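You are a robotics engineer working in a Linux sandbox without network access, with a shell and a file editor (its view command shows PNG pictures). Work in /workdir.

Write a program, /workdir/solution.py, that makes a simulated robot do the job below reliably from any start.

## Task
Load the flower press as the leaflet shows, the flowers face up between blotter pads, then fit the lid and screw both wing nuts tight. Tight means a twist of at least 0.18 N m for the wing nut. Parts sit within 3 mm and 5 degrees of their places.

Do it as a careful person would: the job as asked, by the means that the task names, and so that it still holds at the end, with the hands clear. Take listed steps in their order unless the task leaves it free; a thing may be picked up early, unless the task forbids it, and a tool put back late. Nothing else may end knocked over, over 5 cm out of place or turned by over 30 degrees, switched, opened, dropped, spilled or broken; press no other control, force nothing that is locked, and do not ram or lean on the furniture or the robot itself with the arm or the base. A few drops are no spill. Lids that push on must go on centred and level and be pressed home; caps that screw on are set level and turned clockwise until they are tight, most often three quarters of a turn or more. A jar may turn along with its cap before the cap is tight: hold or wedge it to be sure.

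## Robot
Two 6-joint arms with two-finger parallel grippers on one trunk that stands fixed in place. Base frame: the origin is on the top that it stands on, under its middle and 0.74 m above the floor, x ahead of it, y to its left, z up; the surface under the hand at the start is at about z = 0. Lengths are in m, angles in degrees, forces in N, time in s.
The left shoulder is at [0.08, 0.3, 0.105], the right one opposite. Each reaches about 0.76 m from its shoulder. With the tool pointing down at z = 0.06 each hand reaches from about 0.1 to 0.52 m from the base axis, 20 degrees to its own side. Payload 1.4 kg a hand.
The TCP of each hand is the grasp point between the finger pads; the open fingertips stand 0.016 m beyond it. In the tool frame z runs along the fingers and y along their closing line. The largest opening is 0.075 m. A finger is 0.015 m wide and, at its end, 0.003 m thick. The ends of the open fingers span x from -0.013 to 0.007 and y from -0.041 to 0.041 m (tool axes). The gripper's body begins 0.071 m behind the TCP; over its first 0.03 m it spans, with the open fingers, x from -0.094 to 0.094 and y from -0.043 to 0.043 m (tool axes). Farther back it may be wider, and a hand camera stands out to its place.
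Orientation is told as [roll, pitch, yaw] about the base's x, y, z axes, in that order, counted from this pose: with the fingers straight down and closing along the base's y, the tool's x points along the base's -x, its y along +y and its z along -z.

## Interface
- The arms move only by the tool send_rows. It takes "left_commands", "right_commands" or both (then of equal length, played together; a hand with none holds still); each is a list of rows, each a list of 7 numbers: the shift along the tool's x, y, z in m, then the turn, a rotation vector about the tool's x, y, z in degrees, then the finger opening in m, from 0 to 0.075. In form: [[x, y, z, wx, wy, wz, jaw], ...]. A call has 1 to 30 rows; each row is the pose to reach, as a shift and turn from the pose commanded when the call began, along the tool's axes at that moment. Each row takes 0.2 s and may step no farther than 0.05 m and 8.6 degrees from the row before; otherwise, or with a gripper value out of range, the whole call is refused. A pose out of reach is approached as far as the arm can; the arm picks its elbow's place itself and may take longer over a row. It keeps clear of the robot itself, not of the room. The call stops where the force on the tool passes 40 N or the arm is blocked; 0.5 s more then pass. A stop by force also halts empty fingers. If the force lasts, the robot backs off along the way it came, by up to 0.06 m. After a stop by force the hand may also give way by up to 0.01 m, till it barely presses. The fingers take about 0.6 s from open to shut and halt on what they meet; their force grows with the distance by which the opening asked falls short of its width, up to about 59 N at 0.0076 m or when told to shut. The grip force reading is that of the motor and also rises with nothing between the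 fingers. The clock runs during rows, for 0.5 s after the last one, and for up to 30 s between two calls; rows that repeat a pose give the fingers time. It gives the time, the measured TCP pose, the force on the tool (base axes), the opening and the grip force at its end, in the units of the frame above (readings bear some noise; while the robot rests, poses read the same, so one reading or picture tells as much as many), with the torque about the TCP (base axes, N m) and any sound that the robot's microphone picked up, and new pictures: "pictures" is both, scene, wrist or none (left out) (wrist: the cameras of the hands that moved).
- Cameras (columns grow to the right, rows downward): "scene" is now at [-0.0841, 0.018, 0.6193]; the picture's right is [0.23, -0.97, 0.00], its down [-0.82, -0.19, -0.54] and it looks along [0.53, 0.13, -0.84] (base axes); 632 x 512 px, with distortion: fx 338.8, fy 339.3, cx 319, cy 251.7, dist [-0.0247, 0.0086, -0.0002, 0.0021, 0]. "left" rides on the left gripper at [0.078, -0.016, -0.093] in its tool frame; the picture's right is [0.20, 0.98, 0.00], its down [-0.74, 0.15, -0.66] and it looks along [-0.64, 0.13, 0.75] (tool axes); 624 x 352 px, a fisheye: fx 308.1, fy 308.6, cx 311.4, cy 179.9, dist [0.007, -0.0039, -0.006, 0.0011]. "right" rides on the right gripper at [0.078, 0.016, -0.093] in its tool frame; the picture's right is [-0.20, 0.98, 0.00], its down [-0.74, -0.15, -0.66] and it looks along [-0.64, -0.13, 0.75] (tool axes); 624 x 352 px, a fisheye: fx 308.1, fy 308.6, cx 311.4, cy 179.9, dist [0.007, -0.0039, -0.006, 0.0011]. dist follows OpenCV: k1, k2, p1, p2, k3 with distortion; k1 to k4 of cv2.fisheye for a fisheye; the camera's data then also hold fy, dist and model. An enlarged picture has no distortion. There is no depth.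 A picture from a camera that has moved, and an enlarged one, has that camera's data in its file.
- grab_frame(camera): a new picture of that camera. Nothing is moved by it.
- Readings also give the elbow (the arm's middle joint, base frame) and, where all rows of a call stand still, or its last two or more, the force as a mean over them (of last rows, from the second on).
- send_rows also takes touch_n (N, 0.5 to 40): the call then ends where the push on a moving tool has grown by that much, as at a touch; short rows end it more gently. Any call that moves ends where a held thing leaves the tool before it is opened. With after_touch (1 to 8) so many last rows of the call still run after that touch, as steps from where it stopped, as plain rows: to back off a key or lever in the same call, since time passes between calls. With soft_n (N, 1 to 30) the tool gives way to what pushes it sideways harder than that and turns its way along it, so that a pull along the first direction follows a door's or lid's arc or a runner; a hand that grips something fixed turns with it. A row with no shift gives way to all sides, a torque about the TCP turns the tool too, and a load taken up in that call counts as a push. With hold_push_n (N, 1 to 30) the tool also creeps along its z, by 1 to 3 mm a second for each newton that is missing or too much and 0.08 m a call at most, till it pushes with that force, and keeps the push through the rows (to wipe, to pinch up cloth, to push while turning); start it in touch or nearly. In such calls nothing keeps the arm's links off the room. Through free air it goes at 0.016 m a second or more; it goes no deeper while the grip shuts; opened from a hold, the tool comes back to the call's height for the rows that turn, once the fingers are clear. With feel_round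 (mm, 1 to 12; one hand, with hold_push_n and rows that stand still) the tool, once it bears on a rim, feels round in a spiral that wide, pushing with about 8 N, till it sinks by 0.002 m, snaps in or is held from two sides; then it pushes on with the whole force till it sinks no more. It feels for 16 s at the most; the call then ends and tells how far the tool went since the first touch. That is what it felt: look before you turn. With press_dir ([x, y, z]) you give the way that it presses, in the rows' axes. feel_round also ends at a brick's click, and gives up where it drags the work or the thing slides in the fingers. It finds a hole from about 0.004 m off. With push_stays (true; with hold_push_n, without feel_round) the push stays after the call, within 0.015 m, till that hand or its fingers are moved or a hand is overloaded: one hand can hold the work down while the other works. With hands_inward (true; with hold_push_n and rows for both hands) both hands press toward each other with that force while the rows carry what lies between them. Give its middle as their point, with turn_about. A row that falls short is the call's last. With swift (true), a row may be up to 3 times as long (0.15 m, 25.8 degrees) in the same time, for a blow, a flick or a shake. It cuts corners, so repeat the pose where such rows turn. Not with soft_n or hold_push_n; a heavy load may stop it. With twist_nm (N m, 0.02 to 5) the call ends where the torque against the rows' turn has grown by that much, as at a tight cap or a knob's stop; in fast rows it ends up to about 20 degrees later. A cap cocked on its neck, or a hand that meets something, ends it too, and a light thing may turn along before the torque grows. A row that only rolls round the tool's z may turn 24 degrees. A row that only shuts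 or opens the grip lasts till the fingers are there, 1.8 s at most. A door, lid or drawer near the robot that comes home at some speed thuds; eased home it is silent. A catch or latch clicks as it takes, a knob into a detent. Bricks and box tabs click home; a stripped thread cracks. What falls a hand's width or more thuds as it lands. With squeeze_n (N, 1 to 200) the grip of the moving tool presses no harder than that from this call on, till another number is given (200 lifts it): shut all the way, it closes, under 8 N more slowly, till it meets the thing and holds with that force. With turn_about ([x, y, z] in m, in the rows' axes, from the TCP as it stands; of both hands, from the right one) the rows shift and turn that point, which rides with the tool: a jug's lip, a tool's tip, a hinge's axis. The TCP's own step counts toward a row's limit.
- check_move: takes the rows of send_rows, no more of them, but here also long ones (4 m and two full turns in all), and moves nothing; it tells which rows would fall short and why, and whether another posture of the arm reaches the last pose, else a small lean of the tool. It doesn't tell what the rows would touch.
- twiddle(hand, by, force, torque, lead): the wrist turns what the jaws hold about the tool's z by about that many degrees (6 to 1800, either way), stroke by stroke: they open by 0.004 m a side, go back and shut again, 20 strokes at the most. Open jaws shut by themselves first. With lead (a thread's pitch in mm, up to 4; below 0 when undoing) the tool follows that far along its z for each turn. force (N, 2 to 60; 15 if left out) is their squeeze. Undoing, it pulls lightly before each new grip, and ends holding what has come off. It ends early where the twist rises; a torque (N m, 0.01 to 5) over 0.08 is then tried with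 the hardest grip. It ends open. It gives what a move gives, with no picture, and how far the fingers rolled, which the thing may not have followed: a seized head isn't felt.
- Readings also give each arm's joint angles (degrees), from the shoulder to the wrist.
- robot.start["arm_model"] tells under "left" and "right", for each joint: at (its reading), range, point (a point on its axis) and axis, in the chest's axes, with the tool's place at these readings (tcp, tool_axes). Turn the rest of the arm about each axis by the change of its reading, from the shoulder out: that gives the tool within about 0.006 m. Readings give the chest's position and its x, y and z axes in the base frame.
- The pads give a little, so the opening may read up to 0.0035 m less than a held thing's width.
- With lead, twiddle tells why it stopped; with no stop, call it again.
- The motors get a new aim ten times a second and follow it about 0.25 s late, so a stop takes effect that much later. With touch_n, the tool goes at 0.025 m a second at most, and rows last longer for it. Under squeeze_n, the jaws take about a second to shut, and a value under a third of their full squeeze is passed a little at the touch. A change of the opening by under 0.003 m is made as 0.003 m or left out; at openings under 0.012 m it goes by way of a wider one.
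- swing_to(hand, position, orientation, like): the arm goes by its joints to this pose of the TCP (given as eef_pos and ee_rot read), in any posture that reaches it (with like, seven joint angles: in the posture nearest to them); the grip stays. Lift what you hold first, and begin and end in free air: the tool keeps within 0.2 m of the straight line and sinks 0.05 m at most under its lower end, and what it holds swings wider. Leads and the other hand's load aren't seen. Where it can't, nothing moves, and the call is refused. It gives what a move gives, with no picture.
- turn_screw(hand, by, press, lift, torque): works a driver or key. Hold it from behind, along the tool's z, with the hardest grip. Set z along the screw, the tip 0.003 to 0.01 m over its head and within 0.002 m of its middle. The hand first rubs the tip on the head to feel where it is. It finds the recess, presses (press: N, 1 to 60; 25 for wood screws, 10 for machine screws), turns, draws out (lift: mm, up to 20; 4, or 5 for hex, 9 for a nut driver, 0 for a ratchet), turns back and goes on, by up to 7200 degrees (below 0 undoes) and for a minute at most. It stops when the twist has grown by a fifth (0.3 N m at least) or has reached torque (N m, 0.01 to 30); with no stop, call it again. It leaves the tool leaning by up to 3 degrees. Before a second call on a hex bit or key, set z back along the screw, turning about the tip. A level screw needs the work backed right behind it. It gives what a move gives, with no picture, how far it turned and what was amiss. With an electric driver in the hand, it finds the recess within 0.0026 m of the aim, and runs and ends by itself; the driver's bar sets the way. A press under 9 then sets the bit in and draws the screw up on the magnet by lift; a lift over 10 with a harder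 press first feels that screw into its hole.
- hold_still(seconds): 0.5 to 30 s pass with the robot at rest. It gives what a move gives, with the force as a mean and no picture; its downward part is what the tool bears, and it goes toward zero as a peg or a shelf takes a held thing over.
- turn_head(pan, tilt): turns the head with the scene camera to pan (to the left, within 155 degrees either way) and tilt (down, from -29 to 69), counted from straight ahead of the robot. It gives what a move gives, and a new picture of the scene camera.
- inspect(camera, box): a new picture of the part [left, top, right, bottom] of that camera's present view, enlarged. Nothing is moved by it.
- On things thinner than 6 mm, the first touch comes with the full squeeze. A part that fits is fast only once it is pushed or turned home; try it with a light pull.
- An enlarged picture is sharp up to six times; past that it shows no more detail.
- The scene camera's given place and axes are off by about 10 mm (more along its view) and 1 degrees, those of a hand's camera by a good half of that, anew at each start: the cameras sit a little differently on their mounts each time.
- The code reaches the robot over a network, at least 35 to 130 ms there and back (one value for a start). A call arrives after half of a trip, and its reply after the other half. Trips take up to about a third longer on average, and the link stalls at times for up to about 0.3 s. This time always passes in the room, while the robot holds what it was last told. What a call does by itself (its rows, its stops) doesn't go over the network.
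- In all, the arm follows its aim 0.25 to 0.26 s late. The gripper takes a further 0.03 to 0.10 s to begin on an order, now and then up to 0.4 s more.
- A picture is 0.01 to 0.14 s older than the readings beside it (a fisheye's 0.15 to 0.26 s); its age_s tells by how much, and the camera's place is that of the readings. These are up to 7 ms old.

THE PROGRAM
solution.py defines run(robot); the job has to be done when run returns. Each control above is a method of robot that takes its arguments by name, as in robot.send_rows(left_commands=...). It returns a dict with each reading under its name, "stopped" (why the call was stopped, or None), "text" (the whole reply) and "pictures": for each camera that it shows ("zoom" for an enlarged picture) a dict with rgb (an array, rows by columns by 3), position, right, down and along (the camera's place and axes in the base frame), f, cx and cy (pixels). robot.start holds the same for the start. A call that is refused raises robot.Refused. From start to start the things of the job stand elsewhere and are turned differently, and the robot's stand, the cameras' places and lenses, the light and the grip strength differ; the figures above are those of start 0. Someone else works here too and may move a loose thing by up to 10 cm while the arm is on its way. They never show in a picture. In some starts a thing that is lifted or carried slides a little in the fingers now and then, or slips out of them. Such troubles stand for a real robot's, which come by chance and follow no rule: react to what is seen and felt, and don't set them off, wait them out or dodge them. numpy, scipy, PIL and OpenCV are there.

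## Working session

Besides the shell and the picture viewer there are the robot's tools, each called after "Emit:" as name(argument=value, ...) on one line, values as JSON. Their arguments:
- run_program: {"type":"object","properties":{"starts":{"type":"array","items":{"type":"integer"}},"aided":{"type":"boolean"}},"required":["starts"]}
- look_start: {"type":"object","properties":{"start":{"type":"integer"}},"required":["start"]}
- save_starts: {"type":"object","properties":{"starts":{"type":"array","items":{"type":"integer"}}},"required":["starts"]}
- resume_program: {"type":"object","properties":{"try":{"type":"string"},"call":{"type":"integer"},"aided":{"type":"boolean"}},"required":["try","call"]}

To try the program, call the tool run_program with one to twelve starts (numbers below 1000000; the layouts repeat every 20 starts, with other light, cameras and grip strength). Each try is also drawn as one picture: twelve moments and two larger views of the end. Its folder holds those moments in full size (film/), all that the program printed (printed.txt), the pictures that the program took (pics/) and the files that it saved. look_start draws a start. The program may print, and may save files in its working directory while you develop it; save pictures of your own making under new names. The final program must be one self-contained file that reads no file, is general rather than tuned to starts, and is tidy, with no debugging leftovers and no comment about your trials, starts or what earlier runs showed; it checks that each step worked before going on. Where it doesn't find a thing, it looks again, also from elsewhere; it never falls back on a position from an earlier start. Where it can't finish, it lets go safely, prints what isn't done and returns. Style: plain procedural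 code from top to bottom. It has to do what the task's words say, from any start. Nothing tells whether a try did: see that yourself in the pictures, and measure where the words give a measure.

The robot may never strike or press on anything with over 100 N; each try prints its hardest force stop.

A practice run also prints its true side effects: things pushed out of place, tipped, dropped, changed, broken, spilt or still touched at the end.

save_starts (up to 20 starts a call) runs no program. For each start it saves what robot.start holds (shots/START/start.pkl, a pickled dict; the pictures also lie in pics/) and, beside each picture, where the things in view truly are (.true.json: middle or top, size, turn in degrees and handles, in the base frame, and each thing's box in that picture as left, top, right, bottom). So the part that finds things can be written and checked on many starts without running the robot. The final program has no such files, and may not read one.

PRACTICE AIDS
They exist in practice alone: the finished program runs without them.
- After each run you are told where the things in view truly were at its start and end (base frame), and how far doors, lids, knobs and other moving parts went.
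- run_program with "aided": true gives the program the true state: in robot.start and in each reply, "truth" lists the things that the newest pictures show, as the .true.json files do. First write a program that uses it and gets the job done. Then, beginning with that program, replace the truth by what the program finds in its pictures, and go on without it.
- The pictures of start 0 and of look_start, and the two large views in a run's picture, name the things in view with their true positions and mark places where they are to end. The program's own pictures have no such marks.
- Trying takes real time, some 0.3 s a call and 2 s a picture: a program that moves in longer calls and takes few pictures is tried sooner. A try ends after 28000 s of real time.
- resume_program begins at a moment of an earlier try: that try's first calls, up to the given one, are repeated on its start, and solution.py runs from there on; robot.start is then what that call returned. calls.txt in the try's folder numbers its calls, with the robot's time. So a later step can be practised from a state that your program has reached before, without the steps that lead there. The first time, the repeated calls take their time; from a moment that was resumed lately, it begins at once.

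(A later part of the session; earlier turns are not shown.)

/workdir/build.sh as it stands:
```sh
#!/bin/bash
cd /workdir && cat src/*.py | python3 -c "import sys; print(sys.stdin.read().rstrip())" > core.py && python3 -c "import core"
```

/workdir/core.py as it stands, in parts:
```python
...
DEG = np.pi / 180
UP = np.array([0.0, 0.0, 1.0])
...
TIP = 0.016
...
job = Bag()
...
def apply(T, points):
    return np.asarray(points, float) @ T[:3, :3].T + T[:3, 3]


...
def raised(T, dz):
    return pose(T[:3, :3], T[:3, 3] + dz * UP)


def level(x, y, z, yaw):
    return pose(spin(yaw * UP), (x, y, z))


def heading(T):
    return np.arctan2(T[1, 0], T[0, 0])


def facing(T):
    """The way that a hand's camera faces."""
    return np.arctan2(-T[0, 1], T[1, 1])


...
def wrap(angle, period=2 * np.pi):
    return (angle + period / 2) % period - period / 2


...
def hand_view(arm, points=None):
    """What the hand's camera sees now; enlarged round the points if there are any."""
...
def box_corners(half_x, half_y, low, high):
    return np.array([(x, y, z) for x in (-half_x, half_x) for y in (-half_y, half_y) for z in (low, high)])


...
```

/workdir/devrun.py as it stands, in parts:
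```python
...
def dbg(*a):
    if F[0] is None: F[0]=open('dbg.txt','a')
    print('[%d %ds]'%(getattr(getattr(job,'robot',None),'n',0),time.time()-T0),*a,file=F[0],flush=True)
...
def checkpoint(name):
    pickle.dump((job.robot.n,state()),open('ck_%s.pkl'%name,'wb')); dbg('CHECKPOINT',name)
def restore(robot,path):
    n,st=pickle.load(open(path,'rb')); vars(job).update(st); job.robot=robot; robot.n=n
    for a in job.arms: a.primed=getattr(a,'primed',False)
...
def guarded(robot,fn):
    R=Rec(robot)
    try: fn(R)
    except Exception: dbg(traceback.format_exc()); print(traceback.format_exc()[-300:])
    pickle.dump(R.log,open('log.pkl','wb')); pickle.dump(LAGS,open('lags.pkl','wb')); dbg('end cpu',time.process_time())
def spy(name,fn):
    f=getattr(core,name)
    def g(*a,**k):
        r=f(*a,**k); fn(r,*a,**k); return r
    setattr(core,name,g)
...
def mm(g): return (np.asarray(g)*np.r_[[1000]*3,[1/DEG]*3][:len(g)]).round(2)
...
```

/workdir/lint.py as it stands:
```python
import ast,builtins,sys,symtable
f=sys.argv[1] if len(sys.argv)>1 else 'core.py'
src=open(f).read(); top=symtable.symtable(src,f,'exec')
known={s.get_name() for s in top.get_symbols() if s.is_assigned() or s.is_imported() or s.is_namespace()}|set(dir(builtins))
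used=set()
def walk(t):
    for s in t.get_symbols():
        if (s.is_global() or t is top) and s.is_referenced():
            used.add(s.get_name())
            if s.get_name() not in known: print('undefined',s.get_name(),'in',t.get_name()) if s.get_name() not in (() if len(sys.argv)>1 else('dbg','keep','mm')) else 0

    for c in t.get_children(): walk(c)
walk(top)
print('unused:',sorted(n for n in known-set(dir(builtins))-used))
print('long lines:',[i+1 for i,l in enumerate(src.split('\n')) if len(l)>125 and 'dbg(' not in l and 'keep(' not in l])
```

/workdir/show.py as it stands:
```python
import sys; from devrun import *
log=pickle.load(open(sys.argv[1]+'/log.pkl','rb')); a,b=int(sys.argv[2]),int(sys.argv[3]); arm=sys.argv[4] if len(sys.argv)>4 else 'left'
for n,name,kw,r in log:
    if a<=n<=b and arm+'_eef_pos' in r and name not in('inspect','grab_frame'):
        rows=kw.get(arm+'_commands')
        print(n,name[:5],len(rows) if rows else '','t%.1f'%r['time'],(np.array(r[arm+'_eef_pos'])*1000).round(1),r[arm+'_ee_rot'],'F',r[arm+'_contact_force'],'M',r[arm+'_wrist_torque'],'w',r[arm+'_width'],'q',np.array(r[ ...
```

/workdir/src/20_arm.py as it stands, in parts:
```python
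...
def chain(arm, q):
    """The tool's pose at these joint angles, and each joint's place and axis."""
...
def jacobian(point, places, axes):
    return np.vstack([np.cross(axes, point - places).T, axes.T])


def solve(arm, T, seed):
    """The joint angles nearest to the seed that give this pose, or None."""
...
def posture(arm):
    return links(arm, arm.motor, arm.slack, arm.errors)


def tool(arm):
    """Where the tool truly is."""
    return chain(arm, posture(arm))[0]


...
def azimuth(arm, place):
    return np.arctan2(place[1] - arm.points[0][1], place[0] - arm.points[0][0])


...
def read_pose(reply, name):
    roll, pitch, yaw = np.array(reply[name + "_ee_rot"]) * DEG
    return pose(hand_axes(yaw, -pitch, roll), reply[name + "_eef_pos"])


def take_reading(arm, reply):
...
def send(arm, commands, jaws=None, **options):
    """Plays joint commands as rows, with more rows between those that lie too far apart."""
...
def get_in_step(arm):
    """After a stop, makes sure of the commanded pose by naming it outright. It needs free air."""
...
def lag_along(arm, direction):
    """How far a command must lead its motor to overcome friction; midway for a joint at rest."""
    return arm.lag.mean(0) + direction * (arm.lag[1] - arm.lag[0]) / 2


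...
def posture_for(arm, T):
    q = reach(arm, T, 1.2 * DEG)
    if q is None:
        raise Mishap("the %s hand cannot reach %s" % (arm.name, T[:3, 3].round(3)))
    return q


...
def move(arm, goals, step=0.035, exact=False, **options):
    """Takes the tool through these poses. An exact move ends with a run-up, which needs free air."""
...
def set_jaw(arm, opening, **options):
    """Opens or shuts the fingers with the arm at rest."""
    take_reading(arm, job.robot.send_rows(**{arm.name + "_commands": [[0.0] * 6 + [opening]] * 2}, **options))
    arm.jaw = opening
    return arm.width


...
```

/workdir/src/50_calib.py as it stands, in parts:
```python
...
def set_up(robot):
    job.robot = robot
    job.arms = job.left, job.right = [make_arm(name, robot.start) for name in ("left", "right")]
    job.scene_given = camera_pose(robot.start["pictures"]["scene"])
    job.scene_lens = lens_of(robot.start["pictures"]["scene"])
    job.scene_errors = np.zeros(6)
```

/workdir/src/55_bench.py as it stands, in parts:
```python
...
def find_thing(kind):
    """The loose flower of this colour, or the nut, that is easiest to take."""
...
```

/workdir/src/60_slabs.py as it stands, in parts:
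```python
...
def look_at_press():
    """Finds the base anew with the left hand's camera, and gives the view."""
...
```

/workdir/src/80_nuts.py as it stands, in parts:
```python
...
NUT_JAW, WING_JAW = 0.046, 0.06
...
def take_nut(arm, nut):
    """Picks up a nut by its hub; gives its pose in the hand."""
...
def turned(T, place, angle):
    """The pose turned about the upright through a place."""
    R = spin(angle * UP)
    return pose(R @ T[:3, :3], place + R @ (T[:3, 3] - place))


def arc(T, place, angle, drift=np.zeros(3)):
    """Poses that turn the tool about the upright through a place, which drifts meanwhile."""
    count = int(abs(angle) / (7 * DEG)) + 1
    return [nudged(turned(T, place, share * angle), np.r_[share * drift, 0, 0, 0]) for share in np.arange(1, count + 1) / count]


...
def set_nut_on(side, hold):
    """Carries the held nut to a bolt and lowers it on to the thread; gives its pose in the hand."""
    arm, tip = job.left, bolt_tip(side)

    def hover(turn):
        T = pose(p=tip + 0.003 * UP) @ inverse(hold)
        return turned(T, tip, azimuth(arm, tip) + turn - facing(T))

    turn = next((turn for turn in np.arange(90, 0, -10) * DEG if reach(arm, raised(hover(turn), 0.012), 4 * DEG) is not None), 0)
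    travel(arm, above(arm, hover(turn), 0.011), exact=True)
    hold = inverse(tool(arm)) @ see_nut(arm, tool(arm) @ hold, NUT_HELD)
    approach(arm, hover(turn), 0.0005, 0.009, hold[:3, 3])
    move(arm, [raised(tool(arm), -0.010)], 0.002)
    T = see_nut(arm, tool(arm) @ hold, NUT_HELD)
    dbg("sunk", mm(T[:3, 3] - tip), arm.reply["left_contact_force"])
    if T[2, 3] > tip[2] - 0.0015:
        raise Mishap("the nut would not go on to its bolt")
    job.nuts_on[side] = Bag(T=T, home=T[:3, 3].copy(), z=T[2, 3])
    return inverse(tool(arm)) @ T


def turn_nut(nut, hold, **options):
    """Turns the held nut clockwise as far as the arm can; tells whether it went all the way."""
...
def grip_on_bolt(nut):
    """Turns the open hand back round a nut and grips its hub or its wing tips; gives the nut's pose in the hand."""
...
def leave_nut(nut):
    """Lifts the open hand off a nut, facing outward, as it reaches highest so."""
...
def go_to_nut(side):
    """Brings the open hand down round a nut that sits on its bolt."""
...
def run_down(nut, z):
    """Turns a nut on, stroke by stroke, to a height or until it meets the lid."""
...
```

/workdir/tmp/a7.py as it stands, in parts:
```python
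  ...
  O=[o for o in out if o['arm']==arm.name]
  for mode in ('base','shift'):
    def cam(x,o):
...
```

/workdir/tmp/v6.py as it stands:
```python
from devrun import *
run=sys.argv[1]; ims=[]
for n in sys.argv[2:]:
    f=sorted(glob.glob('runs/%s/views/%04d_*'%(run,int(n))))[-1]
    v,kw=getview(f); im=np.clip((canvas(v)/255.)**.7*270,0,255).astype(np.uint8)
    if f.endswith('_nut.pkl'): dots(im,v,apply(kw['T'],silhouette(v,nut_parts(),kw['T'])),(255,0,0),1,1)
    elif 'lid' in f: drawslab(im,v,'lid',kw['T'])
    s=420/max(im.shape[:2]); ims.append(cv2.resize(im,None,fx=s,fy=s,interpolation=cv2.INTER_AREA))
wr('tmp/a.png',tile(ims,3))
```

```bash
cd /workdir && sed -i 's/    job.scene_errors = np.zeros(6)$/    job.scene_errors, job.travel_z = np.zeros(6), TRAVEL_Z/' src/50_calib.py && ./build.sh && cat > solution.py <<'E'
import sys; sys.path.insert(0,'/workdir')
from devrun import *
W=[]
def rec(r,arm,*a,**k):
    W.append((job.robot.n,solve(arm.model,arm.command,arm.motor),arm.motor.copy(),arm.reply['left_contact_force'],arm.reply['left_wrist_torque'],r))
spy('send',rec)
def tr(look=False):
    if look: hand_view(job.left,apply(job.press,box_corners(.11,.05,0,.09)))
    dbg('     T',[(t['name'][-4:],t['centre'],t['yaw'],t['tilt'],t['foot_top_z']) for t in job.robot.truth or [] if t['name'] in('wing nut','press lid','press base')])
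def fr(tag):
    a=job.left; dbg(tag,'F',a.reply['left_contact_force'],'M',a.reply['left_wrist_torque'],'w',a.width,'lag',((solve(a.model,a.command,a.motor)-a.motor)/DEG).round(1),'yaw %.1f'%(facing(tool(a))/DEG),mm(apply(tool(a),(0,0,TIP))))
def load(arm,q,F):
    T,pl,ax=chain(arm,q); return jacobian(apply(T,(0,0,TIP-0.005)),pl,ax)[:3].T@(-F*UP)/STIFFNESS
def pushes(nut,limit,count,F=16):
    """bounded pushes"""
    arm=job.left; hold=grip_on_bolt(nut); fr('gripped'); T=tool(arm); place=(T@hold)[:3,3]; q0=posture(arm); m0=arm.motor.copy()
    for f in (F/2,F): core.send(arm,[m0+lag_along(arm,0)+load(arm,q0,f)]*3); fr('press %d'%f)
    a=0; hit=False
    for k in range(count):
        a=facing(T)-facing(tool(arm)); extra=(3+1.0*k)*DEG
        q=posture_for(arm,turned(T,place,-(a+extra))); c=m0+(q-q0)+lag_along(arm,0)+load(arm,q,F)
        core.send(arm,[c]*4); fr('push %.0f'%(extra/DEG))
        if k%3==2: tr(True)
        if abs(arm.reply['left_wrist_torque'][2])>limit: hit=True; break
    tr(True)
    core.send(arm,[arm.motor+lag_along(arm,0)]*3); fr('unloaded'); nut.T=level(*nut.T[:2,3],nut.z,heading(tool(arm)@hold))
    set_jaw(arm,WING_JAW); fr('open'); return hit
def pressing(nut,twist,F=16):
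    arm=job.left; hold=grip_on_bolt(nut); tr(); fr('gripped'); T=tool(arm); place=(T@hold)[:3,3]; q0=posture(arm); m0=arm.motor.copy()
    core.send(arm,[m0+lag_along(arm,0)+load(arm,q0,f) for f in(F/2,F,F,F)]); fr('press')
    angle=wrap(facing(T)-azimuth(arm,place))+90*DEG; n=int(angle/(7*DEG))+1
    path=[posture_for(arm,turned(T,place,-angle*s)) for s in np.arange(1,n+1)/n]
    c=[m0+(q-q0)+lag_along(arm,0)+load(arm,q,F) for q in path]
    free=core.send(arm,c+c[-1:]*2,twist_nm=twist); fr('pressed turn %s'%free); tr(True)
    nut.z-=PITCH*((facing(T)-facing(tool(arm))+.5)%(2*np.pi)-.5)/(2*np.pi); nut.T=level(*nut.T[:2,3],nut.z,heading(tool(arm)@hold))
    if free: core.send(arm,[arm.motor+lag_along(arm,0)]*3)
    else: take_reading(arm,job.robot.hold_still(seconds=1.0))
    fr('unloaded'); set_jaw(arm,WING_JAW); fr('open')
    if not free:
        arm.command=read_pose(arm.reply,'left'); move(arm,[raised(tool(arm),0.004)]); fr('up'); get_in_step(arm); fr('in step')
    return free
def main(R):
    restore(R,'/workdir/runs/016_start0/ck_lid.pkl'); job.nuts_on={}; job.travel_z=0.14; arm=job.left
    try:
        for side in (1,-1):
            look_at_press()
            nut=find_thing('nut'); hold=take_nut(arm,nut); job.things=[t for t in job.things if t is not nut]; job.wanted['nut']-=1
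            hold=set_nut_on(side,hold); tr(); nut=job.nuts_on[side]
            turn_nut(nut,hold); set_jaw(arm,WING_JAW)
            run_down(nut,job.top+0.002); tr(True); checkpoint('nut%d'%side)
        for rnd,side in enumerate((-1,1,-1,1)):
            look_at_press(); tr(); go_to_nut(side); nut=job.nuts_on[side]
            for k in range(3 if rnd==0 else 8):
                if not pressing(nut,0.12): pushes(nut,0.3,8); break
            leave_nut(nut); checkpoint('round%d'%rnd)
        look_at_press(); tr(); go_to_nut(-1); nut=job.nuts_on[-1]
        pushes(nut,1.2,16,25); leave_nut(nut); look_at_press(); tr()
    finally: pickle.dump(W,open('w.pkl','wb'))
def run(robot): guarded(robot,main)
E
python3 lint.py | head; python3 -c "import solution"
```

```text
unused: ['STIFFNESS', 'add_slab', 'calibrate', 'first_survey', 'go_to_nut', 'run_down', 'set_nut_on', 'set_up', 'take_nut', 'take_stock']
long lines: [1236, 1829, 1844]
```

Emit:
resume_program(try="016_start0", call=377, aided=true)

```text
start 0: the program ran to its end; ended at 1002 s after 22 calls; force stops 0; side effects: press nut0 is still touched; picture: runs/018_start0/film.png
truly, at the start (base frame, m): press base middle [0.327, 0.12, 0.052], turned -90.0 degrees; blotter pad middle [0.191, 0.36, 0.019], turned -90.0 degrees; yellow chrysanthemum head middle [0.218, -0.026, 0.013], turned 138.0 degrees; yellow chrysanthemum head middle [0.493, -0.238, 0.008], turned -89.0 degrees; yellow chrysanthemum head middle [0.149, 0.006, 0.011], turned -134.0 degrees; blotter pad middle [0.275, 0.36, 0.019], turned -90.0 degrees; purple aster head middle [0.377, -0.24, 0.009], turned 158.0 degrees; purple aster head middle [0.335, -0.025, 0.013], turned -74.0 degrees; purple aster head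 middle [0.478, -0.151, 0.013], turned -167.0 degrees; blotter pad middle [0.359, 0.36, 0.019], turned -90.0 degrees; pink daisy head middle [0.385, -0.174, 0.013], turned -83.0 degrees; pink daisy head middle [0.322, -0.117, 0.013], turned 149.0 degrees; pink daisy head middle [0.418, -0.074, 0.013], turned 89.0 degrees; blotter pad middle [0.443, 0.36, 0.019], turned -90.0 degrees; press lid middle [0.439, 0.12, 0.014], turned -90.0 degrees; wing nut middle [0.219, 0.153, 0.017], turned -133.0 degrees
truly, at the end (base frame, m): press base middle [0.327, 0.12, 0.052], turned -90.0 degrees; blotter pad middle [0.328, 0.12, 0.071], turned 90.0 degrees; blotter pad middle [0.328, 0.12, 0.057], turned -90.0 degrees; blotter pad middle [0.327, 0.119, 0.042], turned -90.0 degrees; blotter pad middle [0.328, 0.119, 0.027], turned -90.0 degrees; press lid middle [0.327, 0.12, 0.08], turned -90.0 degrees; wing nut middle [0.327, 0.038, 0.104], turned -134.0 degrees; wing nut middle [0.217, 0.07, 0.017], turned -70.0 degrees; yellow t-shirt middle [0.279, -0.373, 0.032], its own corners (two of the hem, then the upper outer ends) [[0.275, -0.294, 0.001], [0.283, -0.366, 0.001], [0.181, -0.422, 0.001], [0.356, -0.318, 0.001]], the middle of its top edge [0.257, -0.457, 0.005], 20% lying open; press board middle [0.317, 0.12, 0.008], turned -90.0 degrees; press leaflet middle [0.592, 0.12, 0.133], turned -90.0 degrees
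9, in guarded
    try: fn(R)
         ~~^^^
  File "solution.py", line 48, in main
    hold=set_nut_on(side,hold); tr(); nut=job.nuts_on[side]
  File "/workdir/core.py", line 1852, in set_nut_on
    raise Mishap("the nut would not go on to its bolt")
core.Mishap: the nut would not go on to its bolt
```

```bash
cd /workdir; cut -c1-210 runs/018_start0/dbg.txt | head -30; python3 tmp/v6.py 018_start0 $(ls runs/018_start0/views | grep _nut | tail -2 | cut -c1-4); python3 show.py 018_start0 390 400 left 2>&1 | tail -12 | cut -c1-220
```

```text
[379 3s] press 1.00 58 [-0.35  0.04  0.28 -0.06  0.01 -0.03]
[382 7s] nut 0.99 1.00 [ 0.59  2.23  0.08  0.21 -0.18 89.56] [220.59 154.23   8.08] yaw 47
[384 13s] nut 0.97 1.00 [ 0.31 -0.67  0.03 -0.06 -0.22 -0.24] [220.89 153.55   8.11] yaw 47
[384 13s] grip cost 0.2 lean 12
[385 16s]    glide [0.91 2.35 5.39 7.78 0.88 0.84] [0.58 1.01 0.65 0.22 0.16 0.21]
[386 18s]    glide [0.   0.   0.   0.   0.34 0.  ] [-0.3   0.04  0.63 -0.09  0.56  0.22]
[389 27s] nut 0.96 1.00 [-0.48  0.09 -0.3   0.64  0.94  1.22] [330.22  40.3  115.71] yaw 47
[391 35s]    glide [0.62 0.42 2.22 2.33 0.78 0.81] [-0.12 -0.16 -0.99  0.15  0.13 -0.  ]
[392 36s]    glide [0.   0.11 0.06 0.06 0.   0.  ] [-0.34  0.54  0.71  0.21  0.2   0.02]
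[394 44s]    glide [0.58 0.53 2.41 2.25 0.68 0.75] [ 0.55  0.31 -2.52  0.41  0.28  0.47]
[395 45s]    glide [0.   0.27 0.17 0.12 0.18 0.46] [ 0.32  0.47 -0.91  0.27  0.41  0.36]
[396 47s]    glide [0.   0.09 0.07 0.   0.17 0.29] [0.27 0.5  0.1  0.2  0.34 0.24]
[397 49s]    glide [0.   0.   0.   0.   0.16 0.  ] [-0.01  0.32  0.1   0.14  0.41  0.19]
[399 55s] nut 0.97 0.98 [-0.01  0.08 -0.07 -0.2   1.11  0.78] [328.51  37.02  94.64] yaw 48
[399 55s] sunk [-0.31  0.12 -1.36] [2.8, -1.4, 2.6]
[399 55s] Traceback (most recent call last):
  File "/workdir/devrun.py", line 39, in guarded
    try: fn(R)
         ~~^^^
  File "solution.py", line 48, in main
    hold=set_nut_on(side,hold); tr(); nut=job.nuts_on[side]
  File "/workdir/core.py", line 1852, in set_nut_on
    raise Mishap("the nut would not go on to its bolt")
core.Mishap: the nut would not go on to its bolt

[399 55s] end cpu 1.113055829
Traceback (most recent call last):
  File "/workdir/show.py", line 2, in <module>
    log=pickle.load(open(sys.argv[1]+'/log.pkl','rb')); a,b=int(sys.argv[2]),int(sys.argv[3]); arm=sys.argv[4] if len(sys.argv)>4 else 'left'
                    ~~~~^^^^^^^^^^^^^^^^^^^^^^^^^^^^^
FileNotFoundError: [Errno 2] No such file or directory: '018_start0/log.pkl'
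```

View /workdir/tmp/a.png

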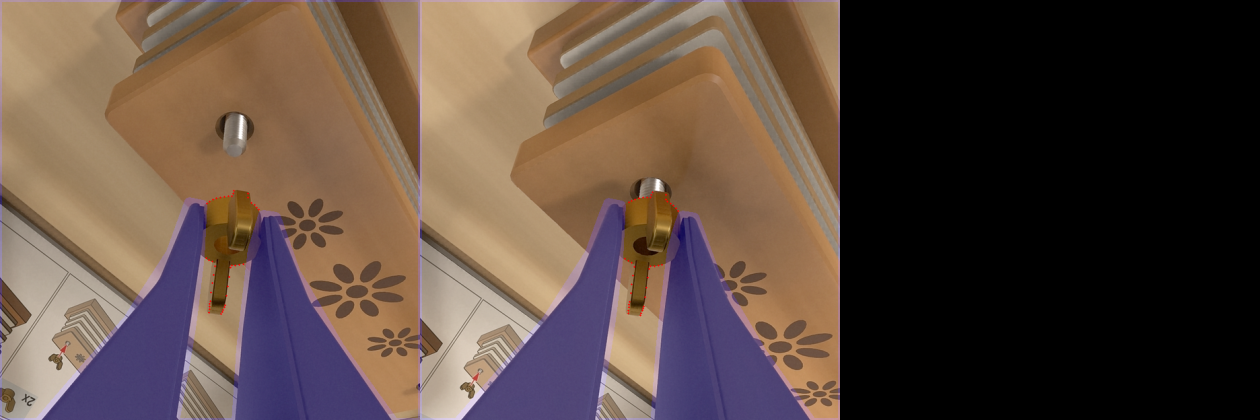

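```bash
cd /workdir && cp solution.py tmp/sol_nuts.py && sed -i 's/if T\[2, 3\] > tip\[2\] - 0.0015:/if T[2, 3] > tip[2] + 0.002:/' src/80_nuts.py && ./build.sh && python3 - <<'E'
s=open('tmp/sol_nuts.py').read()
s=s[:s.index('def main(R)')]+'''def main(R):
    restore(R,'/workdir/runs/016_start0/ck_lid.pkl'); job.nuts_on={}; job.travel_z=0.14; arm=job.left
    for side in (1,-1):
        look_at_press()
        nut=find_thing('nut'); hold=take_nut(arm,nut); job.things=[t for t in job.things if t is not nut]; job.wanted['nut']-=1
        hold=set_nut_on(side,hold); tr(); nut=job.nuts_on[side]; fr('on')
        if side==-1:
            move(arm,[raised(tool(arm),0.004)],0.002); fr('pull before turn'); tr(True)
            move(arm,[raised(tool(arm),-0.012)],0.002); fr('down again'); tr(True)
        for k in range(4):
            T=tool(arm); place=(T@hold)[:3,3]
            move(arm,arc(raised(T,-0.003),place,-30*DEG)); fr('turn'); dbg(mm((tool(arm)@hold)[:3,3])); tr(True)
        move(arm,[raised(tool(arm),0.004)],0.002); fr('pull'); dbg(mm((tool(arm)@hold)[:3,3])); tr(True)
        move(arm,[raised(tool(arm),-0.006)],0.002); fr('down'); tr(True)
        nut.T=tool(arm)@hold
        set_jaw(arm,WING_JAW); tr(True); leave_nut(nut)
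def run(robot): guarded(robot,main)
'''
open('solution.py','w').write(s)
E
```

```text
(no output)
```

Emit:
resume_program(try="016_start0", call=377, aided=true)

```text
start 0: the program ran to its end; ended at 1096 s after 79 calls; force stops 0; side effects: none; picture: runs/019_start0/film.png
truly, at the start (base frame, m): press base middle [0.327, 0.12, 0.052], turned -90.0 degrees; blotter pad middle [0.191, 0.36, 0.019], turned -90.0 degrees; yellow chrysanthemum head middle [0.218, -0.026, 0.013], turned 138.0 degrees; yellow chrysanthemum head middle [0.493, -0.238, 0.008], turned -89.0 degrees; yellow chrysanthemum head middle [0.149, 0.006, 0.011], turned -134.0 degrees; blotter pad middle [0.275, 0.36, 0.019], turned -90.0 degrees; purple aster head middle [0.377, -0.24, 0.009], turned 158.0 degrees; purple aster head middle [0.335, -0.025, 0.013], turned -74.0 degrees; purple aster head middle [0.478, -0.151, 0.013], turned -167.0 degrees; blotter pad middle [0.359, 0.36, 0.019], turned -90.0 degrees; pink daisy head middle [0.385, -0.174, 0.013], turned -83.0 degrees; pink daisy head middle [0.322, -0.117, 0.013], turned 149.0 degrees; pink daisy head middle [0.418, -0.074, 0.013], turned 89.0 degrees; blotter pad middle [0.443, 0.36, 0.019], turned -90.0 degrees; press lid middle [0.439, 0.12, 0.014], turned -90.0 degrees; wing nut middle [0.219, 0.153, 0.017], turned -133.0 degrees
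truly, at the end (base frame, m): press base middle [0.327, 0.12, 0.052], turned -90.0 degrees; blotter pad middle [0.328, 0.12, 0.071], turned 90.0 degrees; blotter pad middle [0.327, 0.12, 0.057], turned -90.0 degrees; blotter pad middle [0.327, 0.119, 0.042], turned -90.0 degrees; blotter pad middle [0.327, 0.119, 0.027], turned -90.0 degrees; press lid middle [0.327, 0.12, 0.08], turned -90.0 degrees; wing nut middle [0.327, 0.037, 0.1], turned 107.0 degrees; wing nut middle [0.326, 0.203, 0.102], turned -49.0 degrees; yellow t-shirt middle [0.279, -0.373, 0.032], its own corners (two of the hem, then the upper outer ends) [[0.275, -0.294, 0.001], [0.283, -0.366, 0.001], [0.181, -0.422, 0.001], [0.356, -0.318, 0.001]], the middle of its top edge [0.257, -0.457, 0.005], 20% lying open; press board middle [0.317, 0.12, 0.008], turned -90.0 degrees; press leaflet middle [0.592, 0.12, 0.133], turned -90.0 degrees
```

```bash
cd /workdir; cut -c1-290 runs/019_start0/dbg.txt | grep -v glide | sed -e "s/('base', //; s/(' lid', /L/; s/(' nut', /N/g" | head -70
```

```text
[379 3s] press 1.00 58 [-0.35  0.04  0.28 -0.06  0.01 -0.03]
[382 8s] nut 0.99 1.00 [ 0.59  2.23  0.08  0.21 -0.18 89.56] [220.59 154.23   8.08] yaw 47
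[384 14s] nut 0.97 1.00 [ 0.31 -0.67  0.03 -0.07 -0.22 -0.25] [220.89 153.55   8.11] yaw 47
[384 14s] grip cost 0.2 lean 12
[389 26s] nut 0.96 1.00 [-0.49  0.17 -0.22  0.07  1.61  1.42] [330.14  40.47 116.65] yaw 47
[400 58s] nut 0.96 1.00 [-0.04  0.12 -0.12  0.11  1.69  0.05] [328.73  37.33  91.5 ] yaw 47
[400 58s] sunk [-0.09  0.42 -4.5 ] [1.9, -1.9, 2.6]
[400 58s]      T [[0.327, 0.12, 0.052], -90.0, 0, [0.008, 0.096]), L[0.327, 0.12, 0.08], -90.0, 0, [0.074, 0.086]), N[0.327, 0.037, 0.101], -134.0, 0, [0.092, 0.11]), N[0.217, 0.07, 0.017], -70.0, 0, [0.008, 0.026])]
[400 58s] on F [1.9, -1.9, 2.6] M [0.06, 0.07, 0.03] w 0.0141 lag [ 0.  -0.1  0.4 -0.8  0.3 -0.1] yaw 45.7 [329.39  37.22  93.42]
[401 64s] turn F [1.6, -1.3, 2.6] M [0.05, 0.07, 0.02] w 0.0141 lag [-0.1  0.1 -0.1 -0.2  0.5 -0.2] yaw 15.6 [328.09  35.82  93.25]
[401 64s] [327.58  36.24  91.32]
[402 65s]      T [[0.327, 0.12, 0.052], -90.0, 0, [0.008, 0.096]), L[0.327, 0.12, 0.08], -90.0, 0, [0.074, 0.086]), N[0.327, 0.037, 0.101], -164.0, 0, [0.092, 0.11]), N[0.217, 0.07, 0.017], -70.0, 0, [0.008, 0.026])]
[403 71s] turn F [3.0, -2.9, 2.7] M [0.06, 0.07, 0.02] w 0.0141 lag [ 0.1 -0.1  0.2 -0.6  0.3 -0.3] yaw -14.1 [328.01  35.96  93.28]
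[403 71s] [327.77  36.57  91.36]
[404 72s]      T [[0.327, 0.12, 0.052], -90.0, 0, [0.008, 0.096]), L[0.327, 0.12, 0.08], -90.0, 0, [0.074, 0.086]), N[0.327, 0.037, 0.101], 166.0, 0, [0.092, 0.109]), N[0.217, 0.07, 0.017], -70.0, 0, [0.008, 0.026])]
[405 77s] turn F [0.2, -0.4, 1.0] M [0.08, 0.05, 0.01] w 0.0141 lag [ 0.   0.2 -0.1  0.1  0.  -0.5] yaw -43.6 [327.8   37.01  93.44]
[405 77s] [327.9   37.67  91.52]
[406 78s]      T [[0.327, 0.12, 0.052], -90.0, 0, [0.008, 0.096]), L[0.327, 0.12, 0.08], -90.0, 0, [0.074, 0.086]), N[0.327, 0.037, 0.101], 137.0, 0, [0.092, 0.109]), N[0.217, 0.07, 0.017], -70.0, 0, [0.008, 0.026])]
[407 85s] turn F [-1.2, 0.2, -1.0] M [0.0, -0.03, 0.04] w 0.0141 lag [ 0.1  0.2 -0.2  0.4  0.4 -0.3] yaw -73.3 [329.34  36.24  93.15]
[407 85s] [329.78  36.75  91.23]
[408 86s]      T [[0.327, 0.12, 0.052], -90.0, 0, [0.008, 0.096]), L[0.327, 0.12, 0.08], -90.0, 0, [0.074, 0.086]), N[0.327, 0.037, 0.1], 107.0, 0, [0.092, 0.109]), N[0.217, 0.07, 0.017], -70.0, 0, [0.008, 0.026])]
[409 90s] pull F [-3.7, 3.8, -5.1] M [-0.08, -0.11, -0.03] w 0.0141 lag [ 0.1 -0.1 -1.   0.6  0.5 -0.1] yaw -73.3 [329.    36.41  94.32]
[409 90s] [329.43  36.92  92.4 ]
[410 91s]      T [[0.327, 0.12, 0.052], -90.0, 0, [0.008, 0.097]), L[0.327, 0.121, 0.081], -90.0, 0, [0.074, 0.087]), N[0.326, 0.038, 0.101], 107.0, 0, [0.092, 0.11]), N[0.217, 0.07, 0.017], -70.0, 0, [0.008, 0.026])]
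[411 95s] down F [3.8, -2.5, 3.9] M [0.03, 0.05, 0.01] w 0.0141 lag [-0.1 -0.   0.6 -1.2  0.4 -0.1] yaw -73.3 [327.86  37.21  93.06]
[412 96s]      T [[0.327, 0.12, 0.052], -90.0, 0, [0.008, 0.096]), L[0.327, 0.12, 0.08], -90.0, 0, [0.074, 0.086]), N[0.327, 0.037, 0.1], 107.0, 0, [0.092, 0.109]), N[0.217, 0.07, 0.017], -70.0, 0, [0.008, 0.026])]
[414 100s]      T [[0.327, 0.12, 0.052], -90.0, 0, [0.008, 0.096]), L[0.327, 0.12, 0.08], -90.0, 0, [0.074, 0.086]), N[0.327, 0.037, 0.1], 107.0, 0, [0.092, 0.109]), N[0.217, 0.07, 0.017], -70.0, 0, [0.008, 0.026])]
[417 106s] press 1.00 58 [ 0.02 -0.38  0.29 -0.05  0.01 -0.04]
[420 110s] nut 0.98 1.00 [ -0.59   1.1   -0.03   0.4   -0.02 164.66] [217.41  71.1    7.97] yaw 109
[422 114s] nut 0.97 1.00 [ 0.47 -0.23 -0.    0.07  0.09  0.4 ] [217.88  70.88   7.97] yaw 110
[422 114s] grip cost 0.0 lean 12
[432 136s] nut 0.95 1.00 [-0.15  0.15 -0.21  0.52  0.71  0.66] [328.39 204.64 109.69] yaw -110
[437 152s] nut 0.96 1.00 [-0.12  0.36  0.02  0.04  1.08  0.18] [329.4  202.94  92.75] yaw -109
[437 152s] sunk [-0.41  0.42 -3.25] [4.0, -2.0, 4.2]
[437 152s]      T [[0.327, 0.12, 0.052], -90.0, 0, [0.008, 0.096]), L[0.327, 0.12, 0.08], -90.0, 0, [0.074, 0.086]), N[0.327, 0.037, 0.1], 107.0, 0, [0.092, 0.109]), N[0.327, 0.203, 0.102], 70.0, 0, [0.093, 0.111])]
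[437 152s] on F [4.0, -2.0, 4.2] M [0.1, 0.03, -0.01] w 0.0141 lag [ 0.  -0.1  0.3 -0.8  0.4  0. ] yaw 70.2 [330.07 203.45  95.4 ]
[438 156s] pull before turn F [-1.4, 0.1, -3.2] M [-0.02, -0.04, -0.05] w 0.0141 lag [-0.  -0.3 -1.1  1.   0.4 -0. ] yaw 70.2 [330.66 203.14  95.86]
[439 157s]      T [[0.327, 0.12, 0.052], -90.0, 0, [0.008, 0.096]), L[0.327, 0.12, 0.08], -90.0, 0, [0.074, 0.086]), N[0.327, 0.037, 0.1], 107.0, 0, [0.092, 0.109]), N[0.327, 0.203, 0.102], 70.0, 0, [0.093, 0.111])]
[440 164s] down again F [4.0, -1.3, 9.7] M [0.07, 0.1, -0.01] w 0.0141 lag [-0.   0.3  1.5 -2.1  0.4  0. ] yaw 70.1 [330.29 202.96  94.95]
[441 165s]      T [[0.327, 0.12, 0.052], -90.0, 0, [0.008, 0.096]), L[0.327, 0.12, 0.08], -90.0, 0, [0.074, 0.086]), N[0.327, 0.037, 0.1], 107.0, 0, [0.092, 0.109]), N[0.327, 0.203, 0.102], 70.0, 0, [0.093, 0.111])]
[442 170s] turn F [0.3, 0.5, 1.6] M [0.0, 0.0, 0.06] w 0.0141 lag [ 0.   0.4 -0.2 -0.3  0.1 -0.4] yaw 40.5 [330.14 203.45  95.56]
[442 170s] [329.34 203.32  92.89]
[443 172s]      T [[0.327, 0.12, 0.052], -90.0, 0, [0.008, 0.096]), L[0.327, 0.12, 0.08], -90.0, 0, [0.074, 0.086]), N[0.327, 0.037, 0.1], 107.0, 0, [0.092, 0.109]), N[0.327, 0.203, 0.102], 40.0, 0, [0.093, 0.111])]
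[444 178s] turn F [0.7, -0.4, 1.5] M [0.0, -0.02, 0.02] w 0.0141 lag [ 0.1  0.2 -0.2 -0.2  0.3 -0.3] yaw 11.0 [330.28 203.94  95.37]
[444 178s] [329.54 204.22  92.7 ]
[445 179s]      T [[0.327, 0.12, 0.052], -90.0, 0, [0.008, 0.096]), L[0.327, 0.12, 0.08], -90.0, 0, [0.074, 0.086]), N[0.327, 0.037, 0.1], 107.0, 0, [0.092, 0.109]), N[0.327, 0.203, 0.102], 10.0, 0, [0.093, 0.111])]
[446 184s] turn F [-1.5, 0.5, 1.0] M [0.05, 0.02, 0.07] w 0.0141 lag [ 0.1  0.4 -0.3 -0.   0.6 -0.3] yaw -18.6 [329.96 203.65  95.25]
[446 184s] [329.48 204.24  92.56]
[447 185s]      T [[0.327, 0.12, 0.052], -90.0, 0, [0.008, 0.096]), L[0.327, 0.12, 0.08], -90.0, 0, [0.074, 0.086]), N[0.327, 0.037, 0.1], 107.0, 0, [0.092, 0.109]), N[0.327, 0.203, 0.102], -19.0, 0, [0.093, 0.111])]
[448 191s] turn F [-0.3, 0.2, 0.6] M [0.01, 0.05, 0.03] w 0.0141 lag [ 0.1  0.4 -0.4  0.4  0.6 -0.1] yaw -48.4 [331.29 202.9   95.38]
[448 191s] [331.2  203.63  92.69]
[449 192s]      T [[0.327, 0.12, 0.052], -90.0, 0, [0.008, 0.096]), L[0.327, 0.12, 0.08], -90.0, 0, [0.074, 0.086]), N[0.327, 0.037, 0.1], 107.0, 0, [0.092, 0.109]), N[0.327, 0.203, 0.102], -49.0, 0, [0.093, 0.11])]
[450 196s] pull F [-1.5, -0.3, -4.1] M [-0.01, -0.06, 0.02] w 0.0141 lag [ 0.1 -0.3 -1.2  0.7  0.4 -0. ] yaw -48.4 [330.78 202.95  95.65]
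[450 196s] [330.69 203.68  92.96]
[451 197s]      T [[0.326, 0.12, 0.052], -90.0, 0, [0.008, 0.096]), L[0.327, 0.12, 0.08], -90.0, 0, [0.074, 0.086]), N[0.327, 0.037, 0.1], 107.0, 0, [0.092, 0.109]), N[0.326, 0.203, 0.102], -49.0, 0, [0.093, 0.111])]
[452 202s] down F [3.8, -1.3, 5.7] M [0.06, 0.04, 0.01] w 0.0141 lag [ 0.1 -0.2  0.8 -1.5  0.4 -0. ] yaw -48.5 [330.18 203.02  95.21]
[453 203s]      T [[0.327, 0.12, 0.052], -90.0, 0, [0.008, 0.096]), L[0.327, 0.12, 0.08], -90.0, 0, [0.074, 0.086]), N[0.327, 0.037, 0.1], 107.0, 0, [0.092, 0.109]), N[0.326, 0.203, 0.102], -49.0, 0, [0.093, 0.11])]
[455 207s]      T [[0.327, 0.12, 0.052], -90.0, 0, [0.008, 0.096]), L[0.327, 0.12, 0.08], -90.0, 0, [0.074, 0.086]), N[0.327, 0.037, 0.1], 107.0, 0, [0.092, 0.109]), N[0.326, 0.203, 0.102], -49.0, 0, [0.093, 0.11])]
[456 209s] end cpu 2.427101386
```

```bash
cd /workdir; cp tmp/sol_nuts.py solution.py
```

```text
(no output)
```

Emit:
resume_program(try="016_start0", call=377, aided=true)

```text
start 0: the program ran to its end; ended at 1016 s after 26 calls; force stops 0; side effects: none; picture: runs/020_start0/film.png
truly, at the start (base frame, m): press base middle [0.327, 0.12, 0.052], turned -90.0 degrees; blotter pad middle [0.191, 0.36, 0.019], turned -90.0 degrees; yellow chrysanthemum head middle [0.218, -0.026, 0.013], turned 138.0 degrees; yellow chrysanthemum head middle [0.493, -0.238, 0.008], turned -89.0 degrees; yellow chrysanthemum head middle [0.149, 0.006, 0.011], turned -134.0 degrees; blotter pad middle [0.275, 0.36, 0.019], turned -90.0 degrees; purple aster head middle [0.377, -0.24, 0.009], turned 158.0 degrees; purple aster head middle [0.335, -0.025, 0.013], turned -74.0 degrees; purple aster head middle [0.478, -0.151, 0.013], turned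 -167.0 degrees; blotter pad middle [0.359, 0.36, 0.019], turned -90.0 degrees; pink daisy head middle [0.385, -0.174, 0.013], turned -83.0 degrees; pink daisy head middle [0.322, -0.117, 0.013], turned 149.0 degrees; pink daisy head middle [0.418, -0.074, 0.013], turned 89.0 degrees; blotter pad middle [0.443, 0.36, 0.019], turned -90.0 degrees; press lid middle [0.439, 0.12, 0.014], turned -90.0 degrees; wing nut middle [0.219, 0.153, 0.017], turned -133.0 degrees
truly, at the end (base frame, m): press base middle [0.327, 0.12, 0.052], turned -90.0 degrees; blotter pad middle [0.328, 0.12, 0.071], turned 90.0 degrees; blotter pad middle [0.328, 0.12, 0.057], turned -90.0 degrees; blotter pad middle [0.327, 0.119, 0.042], turned -90.0 degrees; blotter pad middle [0.328, 0.119, 0.027], turned -90.0 degrees; press lid middle [0.327, 0.12, 0.08], turned -90.0 degrees; wing nut middle [0.313, 0.057, 0.092], turned 10.0 degrees; wing nut middle [0.217, 0.07, 0.017], turned -70.0 degrees; yellow t-shirt middle [0.279, -0.373, 0.032], its own corners (two of the hem, then the upper outer ends) [[0.275, -0.294, 0.001], [0.283, -0.366, 0.001], [0.181, -0.422, 0.001], [0.356, -0.318, 0.001]], the middle of its top edge [0.257, -0.457, 0.005], 20% lying open; press board middle [0.317, 0.12, 0.008], turned -90.0 degrees; press leaflet middle [0.592, 0.12, 0.133], turned -90.0 degrees
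on_bolt
    nut.T = see_nut(arm, level(*place[:2], nut.z, heading(nut.T)), THREADED)
            ~~~~~~~^^^^^^^^^^^^^^^^^^^^^^^^^^^^^^^^^^^^^^^^^^^^^^^^^^^^^^^^^
  File "/workdir/core.py", line 1785, in see_nut
    raise Mishap("the nut is not where it was")
core.Mishap: the nut is not where it was
```

```bash
cd /workdir; cut -c1-290 runs/020_start0/dbg.txt | grep -v glide | sed -e "s/('base', //; s/(' lid', /L/; s/(' nut', /N/g" | awk '/CHECKPOINT nut1/{exit} {print}' | head -70
```

```text
[379 2s] press 1.00 58 [-0.35  0.04  0.28 -0.06  0.01 -0.03]
[382 7s] nut 0.99 1.00 [ 0.59  2.23  0.08  0.21 -0.18 89.56] [220.59 154.23   8.08] yaw 47
[384 12s] nut 0.97 1.00 [ 0.31 -0.67  0.03 -0.07 -0.22 -0.25] [220.89 153.55   8.11] yaw 47
[384 12s] grip cost 0.2 lean 12
[389 25s] nut 0.96 1.00 [-0.44  0.09 -0.28  0.26  0.85  1.04] [329.85  40.14 117.12] yaw 46
[397 46s] nut 0.96 0.98 [-0.02  0.14 -0.09  0.34  1.07  0.88] [328.92  36.7   94.99] yaw 48
[397 46s] sunk [ 0.1  -0.21 -1.01] [1.9, -2.4, 2.3]
[397 46s]      T [[0.327, 0.12, 0.052], -90.0, 0, [0.008, 0.096]), L[0.327, 0.12, 0.08], -90.0, 0, [0.074, 0.086]), N[0.328, 0.037, 0.104], -134.0, 2, [0.095, 0.114]), N[0.217, 0.07, 0.017], -70.0, 0, [0.008, 0.026])]
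[399 61s] turned True 180 z 94.5 0.0141 [-0.2, 0.4, -0.5] [0.0, 0.03, 0.0]
[400 63s]    miss [  1.98   1.36   0.44   1.42   1.63 178.01]
[403 69s] nut 0.66 0.54 [-12.39   9.77  -0.04  -0.23  -0.01   4.44] [316.54  46.47  94.45] yaw -128
[403 69s] Traceback (most recent call last):
  File "/workdir/devrun.py", line 39, in guarded
    try: fn(R)
         ~~^^^
  File "solution.py", line 50, in main
    run_down(nut,job.top+0.002); tr(True); checkpoint('nut%d'%side)
    ~~~~~~~~^^^^^^^^^^^^^^^^^^^
  File "/workdir/core.py", line 1920, in run_down
    free = turn_nut(nut, grip_on_bolt(nut), twist_nm=0.08)
                         ~~~~~~~~~~~~^^^^^
  File "/workdir/core.py", line 1889, in grip_on_bolt
    nut.T = see_nut(arm, level(*place[:2], nut.z, heading(nut.T)), THREADED)
            ~~~~~~~^^^^^^^^^^^^^^^^^^^^^^^^^^^^^^^^^^^^^^^^^^^^^^^^^^^^^^^^^
  File "/workdir/core.py", line 1785, in see_nut
    raise Mishap("the nut is not where it was")
core.Mishap: the nut is not where it was

[403 69s] end cpu 1.371581941
```

```bash
cd /workdir && python3 tmp/v6.py 020_start0 397 403; cat > tmp/n3.py <<'E'
from devrun import *
import re
n,st=pickle.load(open('runs/016_start0/ck_lid.pkl','rb')); arm=st['left']
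log={e[0]:e[3] for e in pickle.load(open('runs/019_start0/log.pkl','rb'))}
L=[];TQ=[]
for l in open('runs/019_start0/dbg.txt'):
    m=re.match(r'\[(\d+) .*lag \[([^\]]*)\]',l)
    if m:
        r=log[int(m[1])]; q=np.array(r['left_joint angles'])[JOINTS]*DEG; T,pl,ax=chain(arm.model,q); J=jacobian(T[:3,3],pl,ax)
        L.append([float(x) for x in m[2].split()]); TQ.append(-J.T@np.r_[r['left_contact_force'],r['left_wrist_torque']])
        print(np.array(L[-1]),TQ[-1].round(2))
L=np.array(L);TQ=np.array(TQ)
for j in range(6):
    a=np.polyfit(L[:,j],TQ[:,j],1); print(j,a,'kp Nm/rad',a[0]/DEG,'res',np.std(TQ[:,j]-np.polyval(a,L[:,j])).round(3))
E
python3 tmp/n3.py
```

```text
Traceback (most recent call last):
  File "/workdir/tmp/n3.py", line 9, in <module>
    r=log[int(m[1])]; q=np.array(r['left_joint angles'])[JOINTS]*DEG; T,pl,ax=chain(arm.model,q); J=jacobian(T[:3,3],pl,ax)
                                 ~^^^^^^^^^^^^^^^^^^^^^
KeyError: 'left_joint angles'
```

View /workdir/tmp/a.png

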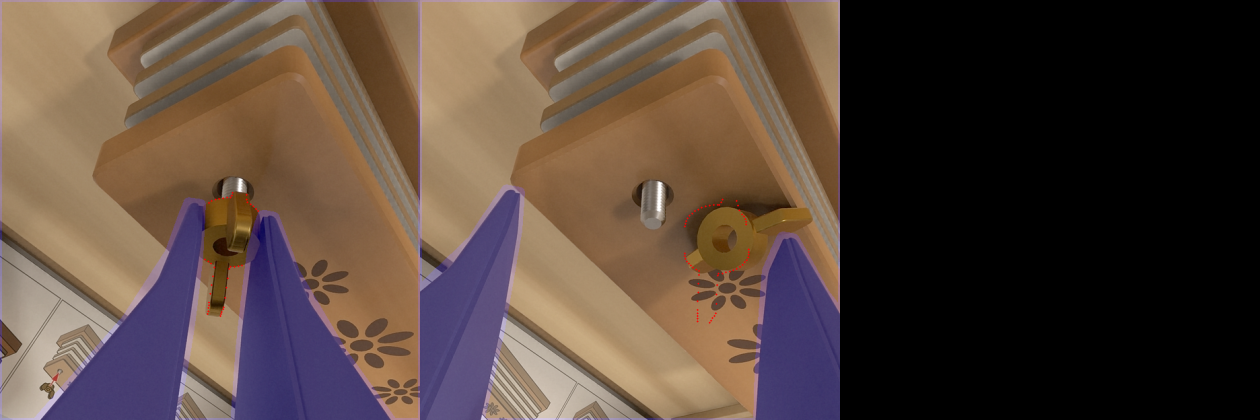

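```bash
cd /workdir && sed -i "s/r=log\[int(m\[1\])\];/r=log[int(m[1])]; r=r if 'left_joint angles' in r else log[int(m[1])-1];/" tmp/n3.py && python3 tmp/n3.py
```

```text
[ 0.  -0.1  0.4 -0.8  0.3 -0.1] [ 0.01  0.82  1.21  0.57  0.03 -0.13]
[-0.1  0.1 -0.1 -0.2  0.5 -0.2] [ 0.09  0.82  1.09  0.44  0.   -0.08]
[ 0.1 -0.1  0.2 -0.6  0.3 -0.3] [ 0.02  0.84  1.63  0.95  0.03 -0.11]
[ 0.   0.2 -0.1  0.1  0.  -0.5] [-0.04  0.26  0.27  0.02  0.   -0.01]
[ 0.1  0.2 -0.2  0.4  0.4 -0.3] [-0.21 -0.32 -0.48 -0.23  0.09 -0.08]
[ 0.1 -0.1 -1.   0.6  0.5 -0.1] [ 0.04 -1.62 -2.44 -1.17 -0.05 -0.05]
[-0.1 -0.   0.6 -1.2  0.4 -0.1] [ 0.31  1.29  2.02  1.05 -0.12  0.1 ]
[ 0.  -0.1  0.3 -0.8  0.4  0. ] [-0.16  1.03  2.1   0.99  0.05 -0.17]
[-0.  -0.3 -1.1  1.   0.4 -0. ] [-0.16 -0.79 -1.08 -0.26  0.05  0.09]
[-0.   0.3  1.5 -2.1  0.4  0. ] [ 0.03  2.44  3.36  0.86  0.01 -0.14]
[ 0.   0.4 -0.2 -0.3  0.1 -0.4] [ 0.22  0.42  0.43  0.03 -0.09 -0.05]
[ 0.1  0.2 -0.2 -0.2  0.3 -0.3] [-0.02  0.41  0.61  0.22  0.02 -0.04]
[ 0.1  0.4 -0.3 -0.   0.6 -0.3] [ 0.06  0.23 -0.19 -0.41 -0.05 -0.06]
[ 0.1  0.4 -0.4  0.4  0.6 -0.1] [ 0.06  0.11  0.01 -0.13 -0.01 -0.04]
[ 0.1 -0.3 -1.2  0.7  0.4 -0. ] [-0.2  -1.   -1.34 -0.28  0.12 -0.06]
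[ 0.1 -0.2  0.8 -1.5  0.4 -0. ] [ 0.01  1.41  2.45  0.96 -0.05  0.07]
0 [-0.8589  0.0363] kp Nm/rad -49.21047139790301 res 0.124
1 [1.0495 0.3305] kp Nm/rad 60.12938222942356 res 0.937
2 [2.0337 0.7307] kp Nm/rad 116.52235475164407 res 0.498
3 [-0.6239  0.0488] kp Nm/rad -35.749675065323885 res 0.349
4 [ 0.0058 -0.0016] kp Nm/rad 0.33353553759656296 res 0.06
5 [ 0.0359 -0.0415] kp Nm/rad 2.0595277847611655 res 0.076
```

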